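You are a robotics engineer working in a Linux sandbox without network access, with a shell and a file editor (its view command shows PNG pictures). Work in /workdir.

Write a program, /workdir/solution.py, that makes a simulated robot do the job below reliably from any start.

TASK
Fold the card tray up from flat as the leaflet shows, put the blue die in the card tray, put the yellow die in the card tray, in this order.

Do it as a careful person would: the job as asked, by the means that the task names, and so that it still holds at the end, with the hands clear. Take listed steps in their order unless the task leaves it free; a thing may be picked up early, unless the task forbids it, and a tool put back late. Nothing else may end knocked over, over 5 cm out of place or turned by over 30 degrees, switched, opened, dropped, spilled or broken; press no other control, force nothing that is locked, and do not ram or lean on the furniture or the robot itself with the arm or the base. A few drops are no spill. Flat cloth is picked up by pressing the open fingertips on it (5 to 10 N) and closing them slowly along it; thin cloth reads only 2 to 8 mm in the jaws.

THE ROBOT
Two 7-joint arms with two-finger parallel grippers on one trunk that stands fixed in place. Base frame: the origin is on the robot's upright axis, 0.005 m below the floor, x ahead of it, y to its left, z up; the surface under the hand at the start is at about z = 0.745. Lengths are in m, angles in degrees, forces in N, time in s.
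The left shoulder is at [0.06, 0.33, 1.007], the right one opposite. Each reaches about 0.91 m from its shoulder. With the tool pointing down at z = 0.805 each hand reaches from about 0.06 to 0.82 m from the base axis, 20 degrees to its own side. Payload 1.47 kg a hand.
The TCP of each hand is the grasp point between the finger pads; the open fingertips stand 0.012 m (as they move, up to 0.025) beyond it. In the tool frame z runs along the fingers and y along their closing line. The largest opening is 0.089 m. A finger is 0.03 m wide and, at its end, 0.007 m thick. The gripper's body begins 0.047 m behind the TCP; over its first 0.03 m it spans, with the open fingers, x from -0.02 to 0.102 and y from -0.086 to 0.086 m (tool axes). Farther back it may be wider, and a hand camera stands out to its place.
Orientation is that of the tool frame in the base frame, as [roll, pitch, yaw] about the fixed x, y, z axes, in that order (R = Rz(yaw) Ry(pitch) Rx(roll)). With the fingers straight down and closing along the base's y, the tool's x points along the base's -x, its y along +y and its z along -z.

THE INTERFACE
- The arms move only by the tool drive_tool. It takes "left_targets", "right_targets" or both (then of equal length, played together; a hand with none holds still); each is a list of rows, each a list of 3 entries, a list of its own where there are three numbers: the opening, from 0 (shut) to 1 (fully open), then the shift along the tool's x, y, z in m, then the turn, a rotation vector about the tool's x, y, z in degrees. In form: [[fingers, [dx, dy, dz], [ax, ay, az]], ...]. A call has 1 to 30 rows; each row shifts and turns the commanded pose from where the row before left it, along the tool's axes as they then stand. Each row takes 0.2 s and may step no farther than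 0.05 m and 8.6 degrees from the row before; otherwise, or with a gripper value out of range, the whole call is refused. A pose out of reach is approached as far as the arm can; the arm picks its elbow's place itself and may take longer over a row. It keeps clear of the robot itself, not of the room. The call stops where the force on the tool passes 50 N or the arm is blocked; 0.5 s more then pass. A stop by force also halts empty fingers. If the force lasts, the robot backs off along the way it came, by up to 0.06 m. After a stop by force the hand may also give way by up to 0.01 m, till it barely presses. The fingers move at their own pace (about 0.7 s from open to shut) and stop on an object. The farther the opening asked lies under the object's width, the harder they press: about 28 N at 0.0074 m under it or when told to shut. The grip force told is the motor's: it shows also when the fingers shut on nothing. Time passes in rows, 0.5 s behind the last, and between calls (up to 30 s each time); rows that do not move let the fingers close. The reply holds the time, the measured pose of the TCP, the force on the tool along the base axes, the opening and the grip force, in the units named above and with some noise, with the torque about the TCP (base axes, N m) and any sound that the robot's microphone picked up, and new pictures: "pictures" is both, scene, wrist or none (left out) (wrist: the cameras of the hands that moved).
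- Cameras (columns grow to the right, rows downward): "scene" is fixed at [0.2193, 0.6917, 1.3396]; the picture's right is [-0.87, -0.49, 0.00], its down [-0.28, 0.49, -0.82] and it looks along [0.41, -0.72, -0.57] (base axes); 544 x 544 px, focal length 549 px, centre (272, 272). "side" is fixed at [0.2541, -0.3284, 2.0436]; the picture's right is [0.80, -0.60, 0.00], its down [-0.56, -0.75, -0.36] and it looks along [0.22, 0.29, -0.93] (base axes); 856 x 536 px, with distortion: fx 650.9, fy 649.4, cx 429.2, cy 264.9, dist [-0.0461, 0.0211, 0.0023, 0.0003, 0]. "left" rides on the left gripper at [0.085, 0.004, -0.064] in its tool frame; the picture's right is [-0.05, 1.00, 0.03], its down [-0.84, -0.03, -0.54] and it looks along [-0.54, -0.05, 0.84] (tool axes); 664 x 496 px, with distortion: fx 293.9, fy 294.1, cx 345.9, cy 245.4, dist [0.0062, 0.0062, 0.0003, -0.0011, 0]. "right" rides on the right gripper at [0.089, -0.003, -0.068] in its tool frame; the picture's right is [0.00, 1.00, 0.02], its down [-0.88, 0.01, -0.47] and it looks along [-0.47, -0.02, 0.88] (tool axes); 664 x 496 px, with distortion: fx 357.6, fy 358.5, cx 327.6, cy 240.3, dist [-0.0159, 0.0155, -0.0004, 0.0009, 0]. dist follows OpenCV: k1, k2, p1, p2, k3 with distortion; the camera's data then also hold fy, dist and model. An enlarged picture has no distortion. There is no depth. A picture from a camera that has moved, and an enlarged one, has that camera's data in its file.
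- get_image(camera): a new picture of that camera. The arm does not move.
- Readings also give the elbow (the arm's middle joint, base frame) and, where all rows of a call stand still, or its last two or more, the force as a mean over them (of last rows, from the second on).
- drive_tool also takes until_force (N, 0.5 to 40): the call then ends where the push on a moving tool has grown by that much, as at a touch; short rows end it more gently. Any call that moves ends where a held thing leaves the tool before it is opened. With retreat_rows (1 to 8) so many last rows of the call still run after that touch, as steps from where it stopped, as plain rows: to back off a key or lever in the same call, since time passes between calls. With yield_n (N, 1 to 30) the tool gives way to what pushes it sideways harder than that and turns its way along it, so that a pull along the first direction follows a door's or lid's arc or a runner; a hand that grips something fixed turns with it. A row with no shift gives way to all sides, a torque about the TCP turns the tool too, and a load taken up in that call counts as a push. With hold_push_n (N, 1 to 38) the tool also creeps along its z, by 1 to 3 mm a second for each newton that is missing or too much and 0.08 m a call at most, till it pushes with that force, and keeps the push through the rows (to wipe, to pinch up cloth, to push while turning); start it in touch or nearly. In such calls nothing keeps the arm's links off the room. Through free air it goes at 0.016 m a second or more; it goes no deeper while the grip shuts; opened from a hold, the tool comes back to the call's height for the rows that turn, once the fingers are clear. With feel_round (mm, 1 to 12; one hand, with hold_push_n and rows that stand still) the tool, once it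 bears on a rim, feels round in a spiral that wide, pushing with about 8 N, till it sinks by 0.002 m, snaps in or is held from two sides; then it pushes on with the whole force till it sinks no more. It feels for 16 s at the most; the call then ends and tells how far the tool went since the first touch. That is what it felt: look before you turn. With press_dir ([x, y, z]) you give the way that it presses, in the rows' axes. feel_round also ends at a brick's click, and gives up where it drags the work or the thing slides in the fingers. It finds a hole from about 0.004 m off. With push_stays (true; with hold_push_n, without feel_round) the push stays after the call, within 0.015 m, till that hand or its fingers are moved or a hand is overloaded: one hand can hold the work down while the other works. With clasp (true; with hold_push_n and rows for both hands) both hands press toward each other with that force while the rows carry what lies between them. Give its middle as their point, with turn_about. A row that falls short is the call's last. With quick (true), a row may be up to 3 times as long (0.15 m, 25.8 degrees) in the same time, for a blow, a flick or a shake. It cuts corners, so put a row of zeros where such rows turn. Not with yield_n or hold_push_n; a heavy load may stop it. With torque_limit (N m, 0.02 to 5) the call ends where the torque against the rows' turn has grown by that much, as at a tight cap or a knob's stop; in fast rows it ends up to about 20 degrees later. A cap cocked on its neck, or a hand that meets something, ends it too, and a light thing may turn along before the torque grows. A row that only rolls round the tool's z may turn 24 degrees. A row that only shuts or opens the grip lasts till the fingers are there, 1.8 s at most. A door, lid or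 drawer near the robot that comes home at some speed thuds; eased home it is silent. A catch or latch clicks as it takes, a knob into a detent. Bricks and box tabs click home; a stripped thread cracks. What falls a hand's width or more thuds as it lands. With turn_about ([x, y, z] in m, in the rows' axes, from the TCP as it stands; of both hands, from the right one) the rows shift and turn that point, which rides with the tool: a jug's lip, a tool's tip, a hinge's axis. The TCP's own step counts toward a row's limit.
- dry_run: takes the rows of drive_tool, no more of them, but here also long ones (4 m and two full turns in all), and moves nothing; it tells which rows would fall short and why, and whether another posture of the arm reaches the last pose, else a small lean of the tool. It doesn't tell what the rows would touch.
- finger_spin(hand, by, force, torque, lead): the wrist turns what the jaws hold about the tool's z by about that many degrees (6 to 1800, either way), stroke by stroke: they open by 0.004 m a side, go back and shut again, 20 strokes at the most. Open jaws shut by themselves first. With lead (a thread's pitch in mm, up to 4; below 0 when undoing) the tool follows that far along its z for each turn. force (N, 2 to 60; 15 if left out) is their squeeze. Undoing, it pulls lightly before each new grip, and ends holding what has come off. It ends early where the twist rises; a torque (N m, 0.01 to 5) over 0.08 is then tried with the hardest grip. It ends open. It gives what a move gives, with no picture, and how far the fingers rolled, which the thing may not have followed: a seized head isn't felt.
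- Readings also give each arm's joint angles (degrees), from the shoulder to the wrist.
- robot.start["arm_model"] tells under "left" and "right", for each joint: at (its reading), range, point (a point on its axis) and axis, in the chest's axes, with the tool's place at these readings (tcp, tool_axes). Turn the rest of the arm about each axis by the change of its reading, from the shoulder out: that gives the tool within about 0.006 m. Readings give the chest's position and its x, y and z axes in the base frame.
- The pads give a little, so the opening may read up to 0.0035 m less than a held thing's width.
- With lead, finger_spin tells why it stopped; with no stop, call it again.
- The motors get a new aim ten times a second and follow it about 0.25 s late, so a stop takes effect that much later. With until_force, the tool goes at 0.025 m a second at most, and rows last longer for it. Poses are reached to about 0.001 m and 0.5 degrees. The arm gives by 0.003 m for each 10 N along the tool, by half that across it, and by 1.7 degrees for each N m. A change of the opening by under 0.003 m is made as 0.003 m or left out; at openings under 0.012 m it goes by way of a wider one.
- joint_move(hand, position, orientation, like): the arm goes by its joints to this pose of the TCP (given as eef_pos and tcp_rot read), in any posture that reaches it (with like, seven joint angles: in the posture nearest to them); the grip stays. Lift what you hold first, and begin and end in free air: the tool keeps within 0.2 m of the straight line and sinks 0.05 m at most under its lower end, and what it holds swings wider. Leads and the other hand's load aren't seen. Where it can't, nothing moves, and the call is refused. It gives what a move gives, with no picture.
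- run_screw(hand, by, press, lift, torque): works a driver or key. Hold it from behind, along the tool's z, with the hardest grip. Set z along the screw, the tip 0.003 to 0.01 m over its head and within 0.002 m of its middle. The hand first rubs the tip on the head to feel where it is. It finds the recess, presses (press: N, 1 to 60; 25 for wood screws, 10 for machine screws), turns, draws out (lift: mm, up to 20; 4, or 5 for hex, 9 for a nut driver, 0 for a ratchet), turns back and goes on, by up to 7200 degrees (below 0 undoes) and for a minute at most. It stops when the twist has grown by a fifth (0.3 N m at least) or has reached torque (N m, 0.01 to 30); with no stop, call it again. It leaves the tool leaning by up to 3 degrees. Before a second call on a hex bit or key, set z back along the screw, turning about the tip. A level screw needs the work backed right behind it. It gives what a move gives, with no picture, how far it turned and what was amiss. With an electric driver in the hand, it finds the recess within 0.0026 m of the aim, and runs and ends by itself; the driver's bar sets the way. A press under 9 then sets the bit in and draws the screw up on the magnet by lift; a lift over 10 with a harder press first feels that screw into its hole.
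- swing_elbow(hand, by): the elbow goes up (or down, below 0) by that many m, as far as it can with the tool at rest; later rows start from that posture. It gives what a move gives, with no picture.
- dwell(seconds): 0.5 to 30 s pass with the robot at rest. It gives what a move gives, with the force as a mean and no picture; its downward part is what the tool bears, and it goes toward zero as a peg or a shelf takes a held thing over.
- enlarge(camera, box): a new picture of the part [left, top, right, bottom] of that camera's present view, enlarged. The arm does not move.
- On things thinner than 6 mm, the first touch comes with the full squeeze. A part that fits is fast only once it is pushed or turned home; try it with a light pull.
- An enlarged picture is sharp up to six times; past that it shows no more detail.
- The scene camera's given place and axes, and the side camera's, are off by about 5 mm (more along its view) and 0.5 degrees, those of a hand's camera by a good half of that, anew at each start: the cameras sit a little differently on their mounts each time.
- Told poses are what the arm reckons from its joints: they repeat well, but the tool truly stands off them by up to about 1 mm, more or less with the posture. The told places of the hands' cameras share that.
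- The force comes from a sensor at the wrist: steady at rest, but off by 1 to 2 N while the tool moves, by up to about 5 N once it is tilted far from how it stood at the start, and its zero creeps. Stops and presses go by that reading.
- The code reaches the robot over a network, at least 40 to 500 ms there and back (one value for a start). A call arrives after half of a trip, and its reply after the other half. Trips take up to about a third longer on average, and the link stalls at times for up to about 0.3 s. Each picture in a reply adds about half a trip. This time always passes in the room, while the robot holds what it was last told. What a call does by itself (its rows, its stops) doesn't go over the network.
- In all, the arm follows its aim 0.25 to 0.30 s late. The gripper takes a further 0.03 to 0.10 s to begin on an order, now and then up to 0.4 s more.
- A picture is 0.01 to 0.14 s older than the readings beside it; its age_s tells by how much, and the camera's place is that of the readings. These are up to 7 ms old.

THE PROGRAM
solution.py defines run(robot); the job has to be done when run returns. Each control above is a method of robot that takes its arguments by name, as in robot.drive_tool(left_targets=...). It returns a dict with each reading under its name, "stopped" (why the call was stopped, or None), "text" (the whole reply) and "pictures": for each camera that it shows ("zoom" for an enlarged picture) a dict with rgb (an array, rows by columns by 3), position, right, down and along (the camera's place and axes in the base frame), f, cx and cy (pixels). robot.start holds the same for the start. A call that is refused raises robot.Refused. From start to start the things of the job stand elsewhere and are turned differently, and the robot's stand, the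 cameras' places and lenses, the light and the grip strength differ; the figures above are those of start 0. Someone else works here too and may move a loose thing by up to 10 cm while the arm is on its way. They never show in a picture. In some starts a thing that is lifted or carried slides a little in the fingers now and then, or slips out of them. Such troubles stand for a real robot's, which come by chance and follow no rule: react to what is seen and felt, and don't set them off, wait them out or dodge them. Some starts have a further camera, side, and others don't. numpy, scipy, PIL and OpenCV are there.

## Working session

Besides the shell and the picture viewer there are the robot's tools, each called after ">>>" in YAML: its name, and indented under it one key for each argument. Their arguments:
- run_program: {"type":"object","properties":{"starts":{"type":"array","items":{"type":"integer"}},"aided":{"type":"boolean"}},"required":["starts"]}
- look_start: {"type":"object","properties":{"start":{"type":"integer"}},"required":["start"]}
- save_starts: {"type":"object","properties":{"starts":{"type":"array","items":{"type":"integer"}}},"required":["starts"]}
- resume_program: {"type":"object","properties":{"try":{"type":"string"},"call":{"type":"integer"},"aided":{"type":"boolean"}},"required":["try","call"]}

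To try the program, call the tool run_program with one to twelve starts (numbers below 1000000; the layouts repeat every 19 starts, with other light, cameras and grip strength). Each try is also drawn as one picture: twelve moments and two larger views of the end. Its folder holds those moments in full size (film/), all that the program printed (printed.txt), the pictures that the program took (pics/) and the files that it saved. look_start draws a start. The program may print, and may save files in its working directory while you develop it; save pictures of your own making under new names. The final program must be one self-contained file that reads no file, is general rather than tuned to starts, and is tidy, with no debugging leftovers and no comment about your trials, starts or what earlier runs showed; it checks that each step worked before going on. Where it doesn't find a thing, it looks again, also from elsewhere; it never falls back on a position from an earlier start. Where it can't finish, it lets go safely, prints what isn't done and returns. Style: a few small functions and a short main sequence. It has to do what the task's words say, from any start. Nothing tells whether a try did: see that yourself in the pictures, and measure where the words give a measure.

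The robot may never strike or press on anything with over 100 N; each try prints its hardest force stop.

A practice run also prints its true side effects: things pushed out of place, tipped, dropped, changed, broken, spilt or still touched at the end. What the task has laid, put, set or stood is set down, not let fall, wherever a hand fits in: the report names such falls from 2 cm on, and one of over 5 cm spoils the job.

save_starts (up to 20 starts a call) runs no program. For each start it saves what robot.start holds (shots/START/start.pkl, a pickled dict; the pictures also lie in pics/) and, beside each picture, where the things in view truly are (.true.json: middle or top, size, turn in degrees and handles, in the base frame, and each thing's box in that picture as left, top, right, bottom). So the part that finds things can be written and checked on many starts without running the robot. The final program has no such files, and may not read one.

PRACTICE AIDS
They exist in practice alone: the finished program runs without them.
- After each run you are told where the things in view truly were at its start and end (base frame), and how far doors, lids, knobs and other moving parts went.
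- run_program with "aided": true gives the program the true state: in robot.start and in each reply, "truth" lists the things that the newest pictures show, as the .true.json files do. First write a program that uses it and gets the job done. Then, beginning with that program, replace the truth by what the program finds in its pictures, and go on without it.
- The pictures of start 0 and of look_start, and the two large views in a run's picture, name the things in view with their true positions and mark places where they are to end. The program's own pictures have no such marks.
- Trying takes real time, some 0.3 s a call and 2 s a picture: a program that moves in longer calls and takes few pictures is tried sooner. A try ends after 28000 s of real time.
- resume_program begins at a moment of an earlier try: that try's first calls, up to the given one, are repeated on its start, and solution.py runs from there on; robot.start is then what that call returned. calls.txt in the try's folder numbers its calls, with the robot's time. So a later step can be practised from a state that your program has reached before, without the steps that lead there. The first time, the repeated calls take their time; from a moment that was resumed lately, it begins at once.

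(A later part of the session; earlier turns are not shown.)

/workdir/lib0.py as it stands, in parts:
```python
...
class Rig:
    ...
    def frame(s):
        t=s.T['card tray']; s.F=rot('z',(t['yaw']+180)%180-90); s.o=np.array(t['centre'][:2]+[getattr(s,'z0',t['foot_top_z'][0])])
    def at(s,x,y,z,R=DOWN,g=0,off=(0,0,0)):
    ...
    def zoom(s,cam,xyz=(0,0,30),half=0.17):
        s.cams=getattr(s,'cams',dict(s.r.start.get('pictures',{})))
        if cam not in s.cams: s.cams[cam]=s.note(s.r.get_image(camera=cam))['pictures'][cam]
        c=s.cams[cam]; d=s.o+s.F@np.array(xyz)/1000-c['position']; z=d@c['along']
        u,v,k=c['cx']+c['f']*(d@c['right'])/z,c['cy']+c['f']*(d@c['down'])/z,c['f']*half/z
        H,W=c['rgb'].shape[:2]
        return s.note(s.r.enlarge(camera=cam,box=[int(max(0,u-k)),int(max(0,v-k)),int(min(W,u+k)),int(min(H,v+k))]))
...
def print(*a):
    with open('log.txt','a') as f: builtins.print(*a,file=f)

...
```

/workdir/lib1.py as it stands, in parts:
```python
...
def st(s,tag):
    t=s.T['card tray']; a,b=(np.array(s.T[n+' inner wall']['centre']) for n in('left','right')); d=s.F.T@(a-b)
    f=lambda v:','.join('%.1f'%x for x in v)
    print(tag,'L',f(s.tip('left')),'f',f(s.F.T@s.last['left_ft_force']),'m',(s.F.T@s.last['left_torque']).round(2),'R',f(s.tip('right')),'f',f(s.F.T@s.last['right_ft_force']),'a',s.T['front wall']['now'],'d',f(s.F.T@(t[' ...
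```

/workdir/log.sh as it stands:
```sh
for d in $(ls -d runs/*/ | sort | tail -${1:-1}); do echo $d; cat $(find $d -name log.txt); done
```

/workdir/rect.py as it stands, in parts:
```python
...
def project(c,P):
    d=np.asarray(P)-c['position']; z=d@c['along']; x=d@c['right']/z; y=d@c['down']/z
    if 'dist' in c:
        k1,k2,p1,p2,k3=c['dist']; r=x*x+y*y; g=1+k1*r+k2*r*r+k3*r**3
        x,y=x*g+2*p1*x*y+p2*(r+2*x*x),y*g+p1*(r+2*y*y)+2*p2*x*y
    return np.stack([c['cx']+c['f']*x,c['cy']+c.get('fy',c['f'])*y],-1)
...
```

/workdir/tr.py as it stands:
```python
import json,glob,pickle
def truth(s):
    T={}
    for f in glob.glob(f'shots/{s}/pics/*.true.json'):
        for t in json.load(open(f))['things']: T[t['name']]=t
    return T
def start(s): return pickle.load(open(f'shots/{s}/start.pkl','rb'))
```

>>> resume_program:
  try: "runs/028_start3"
  call: 200
  aided: true

```text
start 3: the program ran to its end; ended at 499 s after 63 calls; force stops 8, the hardest at 65 N; side effects: none; picture: runs/029_start3/film.png
truly, at the start (base frame, m): card tray middle [0.494, 0.032, 0.738], turned -88.0 degrees; blue die middle [0.572, 0.286, 0.749], turned 62.0 degrees; card tray inside top [0.498, 0.032, 0.739], turned -88.0 degrees; yellow die middle [0.551, -0.357, 0.747], turned -157.0 degrees; card tray left inner wall middle [0.488, 0.216, 0.738], turned to 0.0 degrees (shut 90.0, open 0.0); card tray left wall top middle [0.489, 0.187, 0.738], turned to 0.0 degrees (shut 90.0, open 0.0); card tray left outer wall middle [0.49, 0.157, 0.738], turned to 0.0 degrees (shut 90.0, open 0.0); card tray left front ear middle [0.403, 0.151, 0.738], turned to 0.0 degrees (shut 90.0, open 0.0); card tray left back ear middle [0.577, 0.157, 0.738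], turned to 0.0 degrees (shut 90.0, open 0.0); card tray right inner wall middle [0.5, -0.152, 0.738], turned to 0.0 degrees (shut 90.0, open 0.0); card tray right front ear middle [0.412, -0.093, 0.738], turned to 0.0 degrees (shut 90.0, open 0.0); card tray right wall top middle [0.499, -0.123, 0.738], turned to 0.0 degrees (shut 90.0, open 0.0); card tray right outer wall middle [0.498, -0.093, 0.738], turned to 0.0 degrees (shut 90.0, open 0.0); card tray right back ear middle [0.585, -0.087, 0.738], turned to 0.0 degrees (shut 90.0, open 0.0); card tray front wall middle [0.406, 0.029, 0.738], turned to 0.0 degrees (shut 90.0, open 0.0); card tray back wall middle [0.582, 0.035, 0.738], turned to 0.0 degrees (shut 90.0, open 0.0)
truly, at the end (base frame, m): card tray middle [0.722, -0.12, 0.789], turned 118.0 degrees; blue die middle [0.572, 0.286, 0.749], turned 62.0 degrees; card tray inside top [0.719, -0.122, 0.787], turned 118.0 degrees; yellow die middle [0.551, -0.357, 0.747], turned -157.0 degrees; card tray left front ear middle [0.806, -0.208, 0.872], turned to 36.8 degrees (shut 90.0, open 0.0); card tray front wall middle [0.764, -0.098, 0.863], turned to -3.2 degrees (shut 90.0, open 0.0); card tray left inner wall middle [0.724, -0.255, 0.827], turned to 9.3 degrees (shut 90.0, open 0.0); card tray left outer wall middle [0.76, -0.23, 0.8], turned to 50.3 degrees (shut 90.0, open 0.0); card tray left wall top middle [0.749, -0.254, 0.813], turned to 53.9 degrees (shut 90.0, open 0.0); card tray left back ear middle [0.728, -0.227, 0.772], turned to 84.2 degrees (shut 90.0, open 0.0); card tray leaflet middle [0.832, -0.137, 0.869], turned -83.0 degrees; card tray right inner wall middle [0.617, -0.014, 0.817], turned to 35.9 degrees (shut 90.0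, open 0.0); card tray right wall top middle [0.635, 0.002, 0.802], turned to 45.7 degrees (shut 90.0, open 0.0); card tray back wall middle [0.672, -0.146, 0.748], turned to 82.6 degrees (shut 90.0, open 0.0); card tray right front ear middle [0.699, -0.023, 0.878], turned to 86.7 degrees (shut 90.0, open 0.0); card tray right outer wall middle [0.657, -0.015, 0.795], turned to 23.3 degrees (shut 90.0, open 0.0)
truly, parts that move: card tray left inner wall turns from 90 (shut) to 0 (open) degrees: 0 at the start, 0 to 25.4 on the way, 9.3 at the end; card tray left wall top turns from 90 (shut) to 0 (open) degrees: 0 at the start, 0 to 103.2 on the way, 53.9 at the end; card tray left outer wall turns from 90 (shut) to 0 (open) degrees: 0 at the start, 0 to 92.2 on the way, 50.3 at the end; card tray left front ear turns from 90 (shut) to 0 (open) degrees: 0 at the start, 0 to 107.4 on the way, 36.8 at the end; card tray left back ear turns from 90 (shut) to 0 (open) degrees: 0 at the start, 0 to 105.3 on the way, 84.2 at the end; card tray right inner wall turns from 90 (shut) to 0 (open) degrees: 0 at the start, -1.4 to 117.8 on the way, 35.9 at the end; card tray right front ear turns from 90 (shut) to 0 (open) degrees: 0 at the start, 0 to 120.1 on the way, 86.7 at the end; card tray right wall top turns from 90 (shut) to 0 (open) degrees: 0 at the start, 0 to 92.3 on the way, 45.7 at the end
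```

```bash
cd /workdir && sh log.sh
```

```text
runs/029_start3/
 |L -0.1,189.9,139.8 f 0.4,-0.0,0.2 |R 0.7,-189.4,139.7 f -0.1,0.7,-0.8 |FB 86 84 l:e 85 85 w 47 58 10 r:e 85 83 w 46 48 15 | 0,0,2 -89.0 0 gap 999 t 394
pin [-6.   5.8] [-1.8 -0.8] [-1.8 -0.8 27.2] [ 0.2 36.5 10.7] [-1. -1.  2.]
(100, 85, 150, 30) (-0 -126 58 f -0.2 -0.2 -0.8 a 46 48 15 86 84 85 83)g74.8/0
(64, 85, 110, 32) (0 -88 59 f 0.4 -1.6 -0.5 a 69 48 15 85 83 86 86)g70.1/1
(64, 74, 103, 40) (0 -91 52 f -0.2 -7.7 -1.9 a 60 55 31 85 83 87 84)g61.9/24
(66, 57, 102, 37) (0 -89 44 f 0.4 -4.7 -1.4 a 61 63 36 85 83 87 84)g58.0/27
(66, 48, 101, 32) (0 -87 42 f -1.3 -5.2 0.6 a 64 62 38 85 83 87 84)g57.6/25
(75, 23, 100, 21) (0 -86 30 f -2.2 -2.4 10.3 a 74 15 103 85 83 87 86)g50.8/26
(86, 23.5, 100, 23.5) (0 -87 29 f 1.6 7.9 1.6 a 75 13 108 85 84 87 87)g49.9/24
pinch (0 -87 29 f 2.5 9.7 -0.2 a 75 13 108 85 84 87 87)g49.9/24
(-0 -91 29 f 1.6 15.4 3.1 a 75 14 107 85 84 87 87)g49.9/24
(-0 -94 28 f -2.1 14.4 17.4 a 74 14 107 85 85 87 87)g50.4/25
   stopped: stopped in row 2 (left hand): the force on the tool passed its limit at 56 N (the readings are from after the stop); the commanded pose is now the measured one
off (0 -88 60 f 0.8 0.5 1.4 a 66 11 107 86 85 87 86)g50.8/28
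(-1 -97 44 f 0.1 0.0 -0.6 a 71 12 106 86 87) (-1 -97 31 f -0.6 -1.2 4.2 a 75 12 107 86 89) (-1 -95 97 f 0.8 5.4 -5.5 a 53 13 107 86 86) None
   stopped: stopped in row 12 (left hand): the force on the tool passed its limit at 61 N (the readings are from after the stop); the commanded pose is now the measured one
pin [-1.5  0.5] [-1.5  0.5 -9.5] [  5.2 -20.2  40.2] [130.  14.  66.]
   stopped: stopped in row 16 (left hand): the force on the tool passed its limit at 65 N (the readings are from after the stop) (hand on the other arm); the commanded pose
(100, 85, 150, 30) (4 121 95 f 0.2 0.1 0.6 a 52 54 9 -6 85 36 84)g85.2/1
   stopped: stopped in row 8 (left hand): the force on the tool passed its limit at 60 N (the readings are from after the stop) (hand on the other arm); the commanded pose 
(64, 85, 110, 32) (-3 109 90 f 0.3 1.0 0.9 a 51 54 9 -3 81 36 84)g87.1/3
   stopped: stopped in row 6 (left hand): the force on the tool passed its limit at 58 N (the readings are from after the stop) (hand on the other arm); the commanded pose 
(64, 74, 103, 40) (-1 96 97 f 5.9 5.1 15.4 a 51 54 9 -3 77 36 84)g66.0/27
   stopped: stopped in row 5 (left hand): the force on the tool passed its limit at 62 N (the readings are from after the stop) (hand on the other arm); the commanded pose 
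(66, 57, 102, 37) (1 88 98 f 13.6 15.4 42.6 a 51 54 9 -3 74 36 84)g64.0/25
(66, 48, 101, 32) (-7 83 59 f 5.7 13.6 29.6 a 51 54 9 -3 70 37 84)g39.1/3
(75, 23, 100, 21) (-12 81 54 f 2.8 14.0 42.4 a 51 54 9 -2 72 37 84)g27.1/6
(86, 23.5, 100, 23.5) (-13 86 53 f -0.2 8.2 38.7 a 51 54 9 -2 73 37 84)g17.3/10
pinch (-13 86 53 f -0.8 5.2 36.2 a 51 54 9 -2 73 37 84)g16.8/27
(-12 89 53 f -1.5 -3.2 39.8 a 51 54 9 -2 73 37 84)g16.3/28
   stopped: stopped in row 5 (left hand): the force on the tool passed its limit at 54 N (the readings are from after the stop) (hand on the other arm); the commanded pose 
(-13 93 54 f -0.9 -0.1 1.6 a 51 54 9 -3 75 37 84)g15.6/3
   stopped: stopped in row 10 (left hand): the force on the tool passed its limit at 56 N (the readings are from after the stop) (hand on the other arm); the commanded pose
off (-12 89 100 f -0.1 0.0 0.1 a 51 54 9 -4 82 37 84)g30.7/0
(-4 89 83 f -2.5 0.0 1.9 a 51 54 9 -4 83) (-2 88 80 f -0.4 3.8 16.6 a 51 54 9 -4 84) (-2 90 88 f -0.4 -0.3 -0.7 a 51 54 9 -4 83) None
end |L 1.3,191.0,140.0 f -0.0,-0.7,0.0 |R -25.8,-84.8,133.9 f -0.1,0.4,-0.9 |FB -3 83 l:e 37 84 w 50 54 9 r:e 87 69 w 23 46 36 | 10,-59,51 118.0 58 gap -57 t 498
```

```bash
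cd /workdir
cat > top.py <<'EOF'
import numpy as np,cv2,sys
from tr import *; from rect import *
ims=[]
for s in range(19):
    T=truth(s); st=start(s); t=T['card tray']; z=t['foot_top_z'][0]
    L=T.get('card tray leaflet')
    print(s,t['centre'][:2],round((t['yaw']+180)%180-90),'z',z,'leaf',L and (L['centre'],round(L['yaw']+90),L['size']),*[T[n]['centre'][:2] if n in T else None for n in('blue die','yellow die')],list(st['pictures']))
    x,y=np.meshgrid(np.arange(1.05,0.15,-0.004),np.arange(0.55,-0.55,-0.004),indexing='ij'); P=np.stack([x,y,0*x+z],-1)
    acc=[]
    for n in('left','right','scene'):
        c={k:(np.array(v) if isinstance(v,list) else v) for k,v in st['pictures'][n].items()}
        m=project(c,P).astype(np.float32); ok=((P-c['position'])@c['along']>0.05)&(m[...,0]>0)&(m[...,1]>0)&(m[...,0]<c['rgb'].shape[1]-1)&(m[...,1]<c['rgb'].shape[0]-1)
        im=cv2.remap(c['rgb'],m[...,0],m[...,1],cv2.INTER_AREA); acc.append((im,ok&(im.max(2)>(70 if n!='scene' else -1))))
    o=np.zeros_like(acc[0][0])
    for im,ok in acc[::-1]: o[ok]=im[ok]
    o=o[...,::-1].copy(); cv2.putText(o,str(s),(3,15),0,0.6,(0,255,255),2)
    f=lambda X,Y:(int((0.55-Y)/0.004),int((1.05-X)/0.004)); cv2.rectangle(o,f(0.49+.114,.212),f(0.49-.114,-.212),(0,0,255),1); ims.append(o)
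ims.append(0*ims[0]); cv2.imwrite('/tmp/m.png',np.vstack([np.hstack(ims[i:i+5]) for i in range(0,20,5)]))
EOF
python top.py
```

```text
0 [0.68, 0.041] 0 z 0.745 leaf None [0.618, 0.363] [0.6, -0.323] ['scene', 'right', 'left', 'side']
1 [0.403, 0.064] 37 z 0.733 leaf None [0.377, 0.324] [0.493, -0.298] ['scene', 'right', 'left', 'side']
2 [0.43, -0.056] 11 z 0.735 leaf None [0.403, 0.184] [0.468, -0.42] ['scene', 'right', 'left', 'side']
3 [0.494, 0.032] 2 z 0.736 leaf None [0.572, 0.286] [0.551, -0.357] ['scene', 'right', 'left', 'side']
4 [0.471, 0.018] -19 z 0.743 leaf None [0.458, 0.279] [0.562, -0.293] ['scene', 'right', 'left', 'side']
5 [0.592, -0.093] 25 z 0.747 leaf None [0.589, 0.297] [0.539, -0.302] ['scene', 'right', 'left', 'side']
6 [0.471, 0.099] -5 z 0.748 leaf None [0.482, 0.347] [0.46, -0.281] ['scene', 'right', 'left', 'side']
7 [0.489, -0.09] -27 z 0.739 leaf None [0.479, 0.282] [0.454, -0.325] ['scene', 'right', 'left', 'side']
8 [0.474, 0.059] -24 z 0.734 leaf None [0.424, 0.283] [0.482, -0.273] ['scene', 'right', 'left', 'side']
9 [0.494, 0.073] -30 z 0.734 leaf None [0.429, 0.334] [0.526, -0.301] ['scene', 'right', 'left', 'side']
10 [0.524, -0.076] -13 z 0.739 leaf None [0.446, 0.294] [0.55, -0.367] ['scene', 'right', 'left', 'side']
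11 [0.471, 0.021] 5 z 0.731 leaf None [0.525, 0.319] [0.472, -0.291] ['scene', 'right', 'left', 'side']
12 [0.632, -0.058] 8 z 0.73 leaf None [0.562, 0.32] [0.595, -0.29] ['scene', 'right', 'left', 'side']
13 [0.387, 0.001] 44 z 0.733 leaf ([0.703, 0.03, 0.866], 21, [0.42, 0.193, 0.265]) [0.354, 0.245] [0.4, -0.372] ['scene', 'right', 'left', 'side']
14 [0.648, 0.002] 2 z 0.744 leaf None [0.6, 0.364] [0.634, -0.266] ['scene', 'right', 'left', 'side']
15 [0.435, -0.036] 14 z 0.735 leaf None [0.469, 0.235] [0.518, -0.326] ['scene', 'right', 'left', 'side']
16 [0.634, -0.039] 20 z 0.735 leaf None [0.71, 0.342] [0.638, -0.297] ['scene', 'right', 'left', 'side']
17 [0.526, -0.057] 34 z 0.734 leaf None [0.453, 0.305] [0.567, -0.299] ['scene', 'right', 'left', 'side']
18 [0.421, -0.037] -16 z 0.739 leaf ([0.698, -0.126, 0.871], 10, [0.42, 0.193, 0.265]) [0.414, 0.205] [0.457, -0.357] ['scene', 'right', 'left', 'side']
```

View /tmp/m.png

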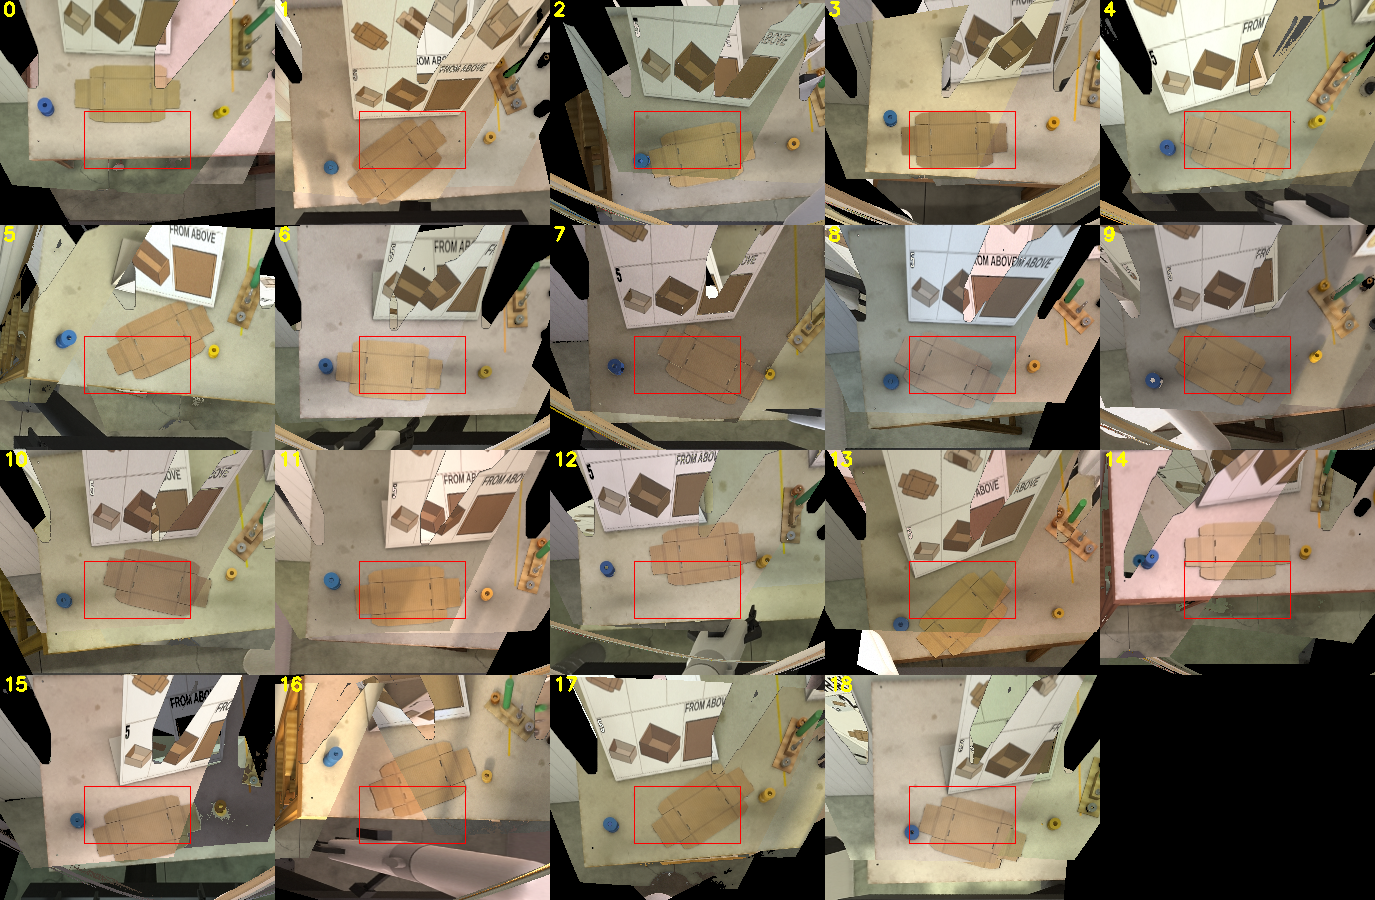

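```bash
cd /workdir && ls && cat lib0.py && cat lib1.py
```

```text
e1.py
e10.py
e11.py
e12.py
e13.py
e14.py
e15.py
e2.py
e3.py
e4.py
e5.py
e6.py
e7.py
e8.py
e9.py
last.sh
lib0.py
lib1.py
log.sh
mont.py
pics
rect.py
runs
shots
solution.py
start0
top.py
tr.py
import numpy as np
from scipy.spatial.transform import Rotation as Rot
DOWN=np.diag([-1.,1.,-1.])
def rot(ax,deg): return Rot.from_euler(ax,deg,degrees=True).as_matrix()
def tiplen(g):
    s=0.035465-(1-g)*0.0443
    return 0.012+np.sqrt(0.055**2-s*s)-0.04204
class Rig:
    def __init__(s,robot):
        s.r=robot; s.last=robot.start; s.T={}; s.g={h:min(1,s.last[h+'_opening']/0.0887) for h in('left','right')}; s.p={}; s.R={}
        s.note(s.last)
        for h in s.g: s.sync(h)
    def note(s,r):
        for t in r.get('truth',[]): s.T[t['name'].replace('card tray ','')]=t
        if 'left_eef_pos' in r: s.last=r
        for l in r['text'].split('\n'):
            if any(w in l for w in('sound','heard','click','thud')): print('   >>',l)
        return r
    def pos(s,h): return np.array(s.last[h+'_eef_pos'])
    def ori(s,h): return rot('xyz',s.last[h+'_tcp_rot'])
    def sync(s,h): s.p[h]=s.pos(h); s.R[h]=s.ori(h)
    def go(s,left=None,right=None,step=0.04,turn=8,**kw):
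        paths={h:(p if isinstance(p,list) else [p]) for h,p in(('left',left),('right',right)) if p is not None}
        rows={h:[] for h in paths}
        for i in range(max(map(len,paths.values()))):
            tg={h:p[min(i,len(p)-1)] for h,p in paths.items()}
            rv={h:Rot.from_matrix(s.R[h].T@t[1]).as_rotvec(degrees=True) for h,t in tg.items()}
            n=int(max(max(np.linalg.norm(t[0]-s.p[h])/step,np.linalg.norm(rv[h])/turn) for h,t in tg.items()))+1
            cur=lambda h,u:(s.p[h]+(tg[h][0]-s.p[h])*u,s.R[h]@Rot.from_rotvec(rv[h]*u,degrees=True).as_matrix(),tg[h][2]) if h in tg else (s.p[h],s.R[h],s.g[h])
            s.gap=min([getattr(s,'gap',999)]+[gap(cur('left',u),cur('right',u)) for u in np.linspace(0,1,n+2)])
            for h,(p,R,g) in tg.items():
                d=(p-s.p[h])/n; dR=Rot.from_rotvec(rv[h]/n,degrees=True).as_matrix()
                for k in range(n):
                    rows[h].append([float(g),(s.R[h].T@d).tolist(),(rv[h]/n).tolist()]); s.R[h]=s.R[h]@dR
                s.p[h]=np.array(p); s.g[h]=g
        n=len(next(iter(rows.values())))
        for k in range(0,n,30):
            r=s.note(s.r.drive_tool(**{h+'_targets':v[k:k+30] for h,v in rows.items()},**kw))
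            if r['stopped']:
                for h in rows: s.sync(h)
                if 'left the tool' in r['stopped']: return s.go(**{h:p[-1] for h,p in paths.items()},step=step,**kw)
                if 'as much as' not in r['stopped']: print('   stopped:',r['stopped'][:160])
                break
        return r
    def frame(s):
        t=s.T['card tray']; s.F=rot('z',(t['yaw']+180)%180-90); s.o=np.array(t['centre'][:2]+[getattr(s,'z0',t['foot_top_z'][0])])
    def at(s,x,y,z,R=DOWN,g=0,off=(0,0,0)):
        "mm in tray frame of a point given from the middle of the fingertips"
        R=s.F@R
        return (s.o+s.F@np.array([x,y,z])/1000-R@(np.array(off)/1000+[0,0,tiplen(g)]),R,g)
    def tip(s,h):
        return (s.F.T@(s.pos(h)+s.ori(h)[:,2]*tiplen(s.last[h+'_opening']/0.0887)-s.o)*1000).round(1)
    def say(s,tag,pic=None):
        if pic:
            for c in pic.split(): s.note(s.r.get_image(camera=c))
        a=lambda n:'%d'%round(s.T[n]['now']) if n in s.T else '-'
        t=s.T['card tray']
        f=lambda v:','.join('%.1f'%x for x in v)
        print(tag,'|L',f(s.tip('left')),'f',f(s.F.T@s.last['left_ft_force']),'|R',f(s.tip('right')),'f',f(s.F.T@s.last['right_ft_force']),'|FB',a('front wall'),a('back wall'),
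              *[h[0]+':e '+a(h+' front ear')+' '+a(h+' back ear')+' w '+a(h+' outer wall')+' '+a(h+' wall top')+' '+a(h+' inner wall') for h in('left','right')],
              '|','%.0f,%.0f,%.0f'%tuple(s.F.T@(t['centre']-s.o)*1000),'%.1f'%t['yaw'],t['tilt'],'gap %.0f'%getattr(s,'gap',999),'t %.0f'%s.last['time_s']); s.gap=999
    def press(s,h,f,n=4,d=(0,0,-1)):
        r=s.note(s.r.drive_tool(**{h+'_targets':[[s.g[h],[0,0,0],[0,0,0]]]*n},hold_push_n=f,push_stays=True,press_dir=(s.R[h].T@s.F@d).tolist()))
        if r['stopped']: print('   stopped:',r['stopped'])
        s.sync(h); return r
    def zoom(s,cam,xyz=(0,0,30),half=0.17):
        s.cams=getattr(s,'cams',dict(s.r.start.get('pictures',{})))
        if cam not in s.cams: s.cams[cam]=s.note(s.r.get_image(camera=cam))['pictures'][cam]
        c=s.cams[cam]; d=s.o+s.F@np.array(xyz)/1000-c['position']; z=d@c['along']
        u,v,k=c['cx']+c['f']*(d@c['right'])/z,c['cy']+c['f']*(d@c['down'])/z,c['f']*half/z
        H,W=c['rgb'].shape[:2]
        return s.note(s.r.enlarge(camera=cam,box=[int(max(0,u-k)),int(max(0,v-k)),int(min(W,u+k)),int(min(H,v+k))]))
np.set_printoptions(suppress=True,linewidth=200)

import builtins
def print(*a):
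    with open('log.txt','a') as f: builtins.print(*a,file=f)

def hold(s,h,x,y,R,g,f):
    s.go(**{h:[s.at(x,y,90,R,g),s.at(x,y,18,R,g)]})
    s.go(**{h:s.at(x,y,-5,R,g)},until_force=4,step=0.002)
    r=s.press(h,f,6)
def brief(s,h,*names):
    p=s.tip(h); f=s.F.T@s.last[h+'_ft_force']
    return '(%.0f %.0f %.0f f %.1f %.1f %.1f a '%(*p,*f)+' '.join('%.0f'%s.T[n]['now'] for n in names)+')'
def two(s,head,flip,g,y,A,B=None,pitch=0):
    "push along head (deg); A (at smaller y) and B as (x,z) in the turned frame"
    B=A if B is None else B
    d=np.array([B[0]-A[0],0,B[1]-A[1]])/(g*88.7+7); d[1]=np.sqrt(1-d@d); H=rot('z',head)
    R=H@rot('x',np.degrees(np.arctan2(d[2],d[1])))@rot('z',-np.degrees(np.arcsin(d[0])))@rot('y',-pitch)@rot('z',180*flip)@DOWN
    return s.at(*(H@[(A[0]+B[0])/2,y,(A[1]+B[1])/2]),R,g,(16 if flip else -16,0,0))
def init(robot):
    s=Rig(robot)
    if robot.start['time_s']>0:
        s.cams={c:s.note(robot.get_image(camera=c))['pictures'][c] for c in ('side',)}
    s.frame(); return s
cosd=lambda a:np.cos(np.radians(a)); sind=lambda a:np.sin(np.radians(a))
RL=rot('x',-40)@rot('z',90)@DOWN
RR=rot('x',40)@rot('z',-90)@DOWN
def balls(p,R,g):
    w=g*44.3; L=[(-40,0,-110,25),(88,0,-75,24),(70,0,-100,10),(55,0,-120,10),(0,0,-160,48),(0,0,-200,48),(0,0,-250,60)]
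    for k in(1,-1): L+=[(0,k*(w+2),0,16),(0,k*(w+6),-25,16),(0,k*(w+20),-50,18),(0,k*(w+22),-75,18),(0,k*12,-88,40),(0,k*8,-120,42)]
    L=np.array(L,float); return p*1000+L[:,:3]@R.T,L[:,3]
def gap(a,b):
    (p,r),(q,t)=balls(*a),balls(*b); return (np.linalg.norm(p[:,None]-q,axis=2)-r[:,None]-t).min()
RH={'left':rot('x',-30)@rot('z',90)@DOWN,'right':rot('x',30)@rot('z',-90)@DOWN}
SG={'left':1,'right':-1}; OT={'left':'right','right':'left'}
def rise(s,h,z=0.1):
    if h in s.__dict__.setdefault('pins',{}): s.go(**{h:(s.p[h]-s.pins.pop(h)+[0,0,0.018],s.R[h],s.g[h])},step=0.005); s.sync(h)
    s.go(**{h:(s.p[h]+[0,0,max(0.001,z-s.tip(h)[2]/1000)],s.R[h],s.g[h])})
def park(s,h,R=None):
    rise(s,h,0.12); s.go(**{h:s.at(0,190*SG[h],140,RH[h] if R is None else R,0.4)})
def pin(s,h,x,y,lean=(0,0),f=28,z=120):
    rise(s,h,z/1000); s.frame(); y*=SG[h]
    s.go(**{h:[s.at(x,y,z,RH[h],0.16),s.at(x,y,18,RH[h],0.16)]}); f0=np.array(s.last[h+'_ft_force'])
    s.go(**{h:s.at(x,y,-5,RH[h],0.16)},until_force=4,step=0.002); s.pins[h]=np.zeros(3); s.press(h,f,6)
    o=[]
    for k in range(2):
        e=s.F@[*lean,0]+(s.last[h+'_ft_force']-f0)*[1,1,0]; o.append((s.F.T@e).round(1)[:2])
        if np.linalg.norm(e)<2: break
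        s.pins[h]+=e*0.0006
        s.note(s.r.drive_tool(**{h+'_targets':[[0.16,(s.R[h].T@e*0.0006/3).tolist(),[0,0,0]]]*3+[[0.16,[0,0,0],[0,0,0]]]*2},hold_push_n=f,push_stays=True,press_dir=(-s.R[h][2]).tolist())); s.sync(h)
    print('pin',*o,(s.F.T@(s.last[h+'_ft_force']-f0)).round(1),s.tip(h),(s.F.T@(s.T['card tray']['centre']-s.o)*1000).round()); s.frame()
def step(s,h,P,n,edge,F,name,up=7,bias=3.5):
    push=lambda:-n@s.last[h+'_ft_force']
    x=edge-5
    s.go(**{h:[P((x-3,90)),P((x-3,25)),P((x,4),(x-bias,6))]}); f0=push()
    s.go(**{h:P((x,-4),(x-bias,-2))},until_force=2,step=0.001)
    z=(s.p[h]-P((x,0),(x-bias,2))[0])[2]*1000-0.8
    x=edge+F*0.7
    for k in range(3):
        s.go(**{h:P((x,z),(x-bias,z+2.5))},step=0.004)
        f=push()-f0; x+=(F-f)*0.7
        if f>F*0.75: break
    s.go(**{h:P((x+1,z+up+2),(x+1-bias,z+2.5))},step=0.003)
    if F>5: st(s,'A')
    f2=push()-f0; x+=1+(F-f2)*0.7; dz=(s.p[h]-s.pos(h))[2]*1000; z+=dz; a=s.T[name]['now']
    s.go(**{h:[P((x,z+up+2),(x-bias,z+2.5)),P((x+.5,z+up+2),(x+.5,z+2.5)),P((x+.5-bias,z+up+2),(x+1,z+4)),P((x+1-bias,z+up+3),(x+1.5,z+7))]},step=0.003)
    print(name,'[z%.1f k%d x%.1f f%.1f>%.1f dz%.1f a%.1f f%.1f a%.1f]'%(z,k,x-edge,f,f2,dz,a,push()-f0,s.T[name]['now']),s.tip(h))
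    return x-edge+1.5+np.clip((F-push()+f0)*0.7,0,3)
def wall(s,name,sg,far=153):
    head=0 if sg>0 else 180; E=[h+' '+name.split()[0]+' ear' for h in SG]
    y0=35 if sg>0 else -10
    def P(A,B=None,y=y0):
        B=B or A
        return two(s,head,sg<0,0.45,y*sg,*((B,A) if sg>0 else (A,B)),pitch=-1.5)
    s.go(right=P((-125,110),y=-150))
    pre=step(s,'right',P,s.F[:,0]*sg,-114,9,name); path=[]
    for a,y in ((20,y0),(35,y0),(50,y0),(65,y0/2-15),(75,-35)):
        x,z=-61.5-52*cosd(a)+pre,min(38,-3+52*sind(a)); path.append(P((x-3,z+2),(x,z),y))
    st(s,'B')
    for w in path: s.go(right=w,step=0.006); st(s,'arc')
    o=[brief(s,'right',name)]; s.say('  '); s.frame()
    arc=lambda b:P((-61.5-40*cosd(b),1.5+40*sind(b)),y=-45)
    s.go(right=[arc(b) for b in (100,115,130,142,far)],step=0.008); o.append(brief(s,'right',name,*E))
    s.note(s.r.dwell(seconds=10)); o.append(brief(s,'right',name,*E))
    s.go(right=[arc(130),arc(110),arc(95),arc(80)],step=0.005); s.go(right=[P((-70,42),y=-45),P((-90,60),y=-45),P((-90,90),y=-80),P((-60,120),y=-170)],step=0.02); print(*o,brief(s,'right',name)); s.say('  ')
def ears(s,h):
    sg=SG[h]; R=DOWN
    for sx,name in ((-1,h+' front ear'),(1,h+' back ear')):
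        s.frame(); w='front wall' if sx<0 else 'back wall'
        def E(a,r=34,z=12):
            x=65-r*sind(a)+cosd(a)*1.5; y=95+r*cosd(a)+sind(a)*1.5
            return s.at(sx*(x+16*np.clip(2*cosd(a),-1,1)),sg*(y+9*np.clip(3*sind(a),0,1)),z,R,0.03)
        s.go(**{h:[s.at(sx*120,sg*110,90,R,0.03),s.at(sx*120,sg*110,12,R,0.03)]}); o=[name]
        for aa in ((0,30),(60,90),(120,145)):
            s.go(**{h:[E(a) for a in aa]},step=0.008); o.append(brief(s,h,name,w))
        s.note(s.r.dwell(seconds=5)); o.append(brief(s,h,name,w))
        s.go(**{h:[E(120),E(90),E(70),E(70,z=90)]},step=0.015); print(*o,brief(s,h,name,w))
    s.say('  ')
def outer(s,h):
    s.frame(); sg=SG[h]; N=[h+' outer wall',h+' wall top',h+' inner wall']
    def P(A,B=None,pitch=-1.5): return two(s,-90*sg,1,0.62,0,A,B,pitch=pitch)
    pre=step(s,h,P,-sg*s.F[:,1],-212,4,N[0],up=10); o=[]
    for x,z,p in ((-206,22,0),(-196,42,10),(-175,62,20),(-145,72,25),(-120,70,25),(-95,70,25)):
        s.go(**{h:P((x,z),pitch=p)},step=0.008); o.append(brief(s,h,*N))
    s.note(s.r.dwell(seconds=3)); o.append(brief(s,h,*N))
    s.go(**{h:[P((-170,70),pitch=25),P((-210,80),pitch=25)]},step=0.02); print(*o,brief(s,h,*N)); s.say('  ')
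def span(s,h,I,O):
    sg=SG[h]; d=np.subtract(O,I)
    return s.at(0,sg*(I[0]+O[0])/2,(I[1]+O[1])/2,rot('x',sg*np.degrees(np.arctan2(d[1],d[0])))@DOWN,np.hypot(*d)/88.7)
def roll(s,h,hooked=False,d=(0,0,0)):
    s.frame(); s.o=s.o+s.F@np.array(d)*[1,SG[h],1]/1000; N=[h+' outer wall',h+' wall top',h+' inner wall','front wall','back wall',h+' front ear',h+' back ear']; sg=SG[h]
    B=lambda:brief(s,h,*N)+'g%.1f/%.0f'%(s.last[h+'_opening']*1000,s.last[h+'_grasp_force'])
    Q=lambda I,O=None:span(s,h,I,O or (I[0]+29,I[1]-34))
    def do(*W): s.go(**{h:[Q(w[:2],w[2:]) for w in W]},step=0.005); print(W[-1],B())
    if hooked:
        s.go(**{h:Q((100,165),(150,110))}); do((100,85,150,30)); do((78,85,125,28),(64,85,110,32)); do((64,74,103,40))
    else:
        s.go(**{h:[Q((215,130)),Q((200,75))]}); do((165,78),(137,93),(108,100),(84,96),(74,85),(69,77,104,46),(67,67,103,42))
    do((66,57,102,37)); do((66,48,101,32)); do((66,39,100.5,28),(69,30,100,24),(75,23,100,21)); do((81,22,100,22),(86,23.5,100,23.5))
    s.go(**{h:[s.at(0,94.6*sg,24.5,DOWN,0)]*3}); print('pinch',B())
    s.go(**{h:s.at(0,102*sg,21,DOWN,0)}); print(B())
    s.go(**{h:[s.at(0,107*sg,20,DOWN,0.16),s.at(0,108*sg,12,DOWN,0.16)]},step=0.004); print(B())
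    s.go(**{h:[s.at(0,95*sg,14,DOWN,0.16),s.at(0,95*sg,16,DOWN,0.35)]},step=0.005); rise(s,h); print('off',B())
def seat(s,h):
    s.frame(); y=95*SG[h]; N=[h+' outer wall',h+' wall top',h+' inner wall','front wall','back wall']
    s.go(**{h:[s.at(0,y,100,DOWN,0.03),s.at(0,y,64,DOWN,0.03)]})
    s.go(**{h:s.at(0,y,45,DOWN,0.03)},until_force=3,step=0.002); o=[brief(s,h,*N)]
    r=s.go(**{h:(s.p[h]-[0,0,0.014],s.R[h],0.03)},step=0.002)
    o.append(brief(s,h,*N)); rise(s,h); print(*o,brief(s,h,*N),r.get('heard'))
def st(s,tag):
    t=s.T['card tray']; a,b=(np.array(s.T[n+' inner wall']['centre']) for n in('left','right')); d=s.F.T@(a-b)
    f=lambda v:','.join('%.1f'%x for x in v)
    print(tag,'L',f(s.tip('left')),'f',f(s.F.T@s.last['left_ft_force']),'m',(s.F.T@s.last['left_torque']).round(2),'R',f(s.tip('right')),'f',f(s.F.T@s.last['right_ft_force']),'a',s.T['front wall']['now'],'d',f(s.F.T@(t['centre']-s.o)*1000),'%.1f'%np.degrees(np.arctan2(-d[0],d[1])),t['tilt'])
```

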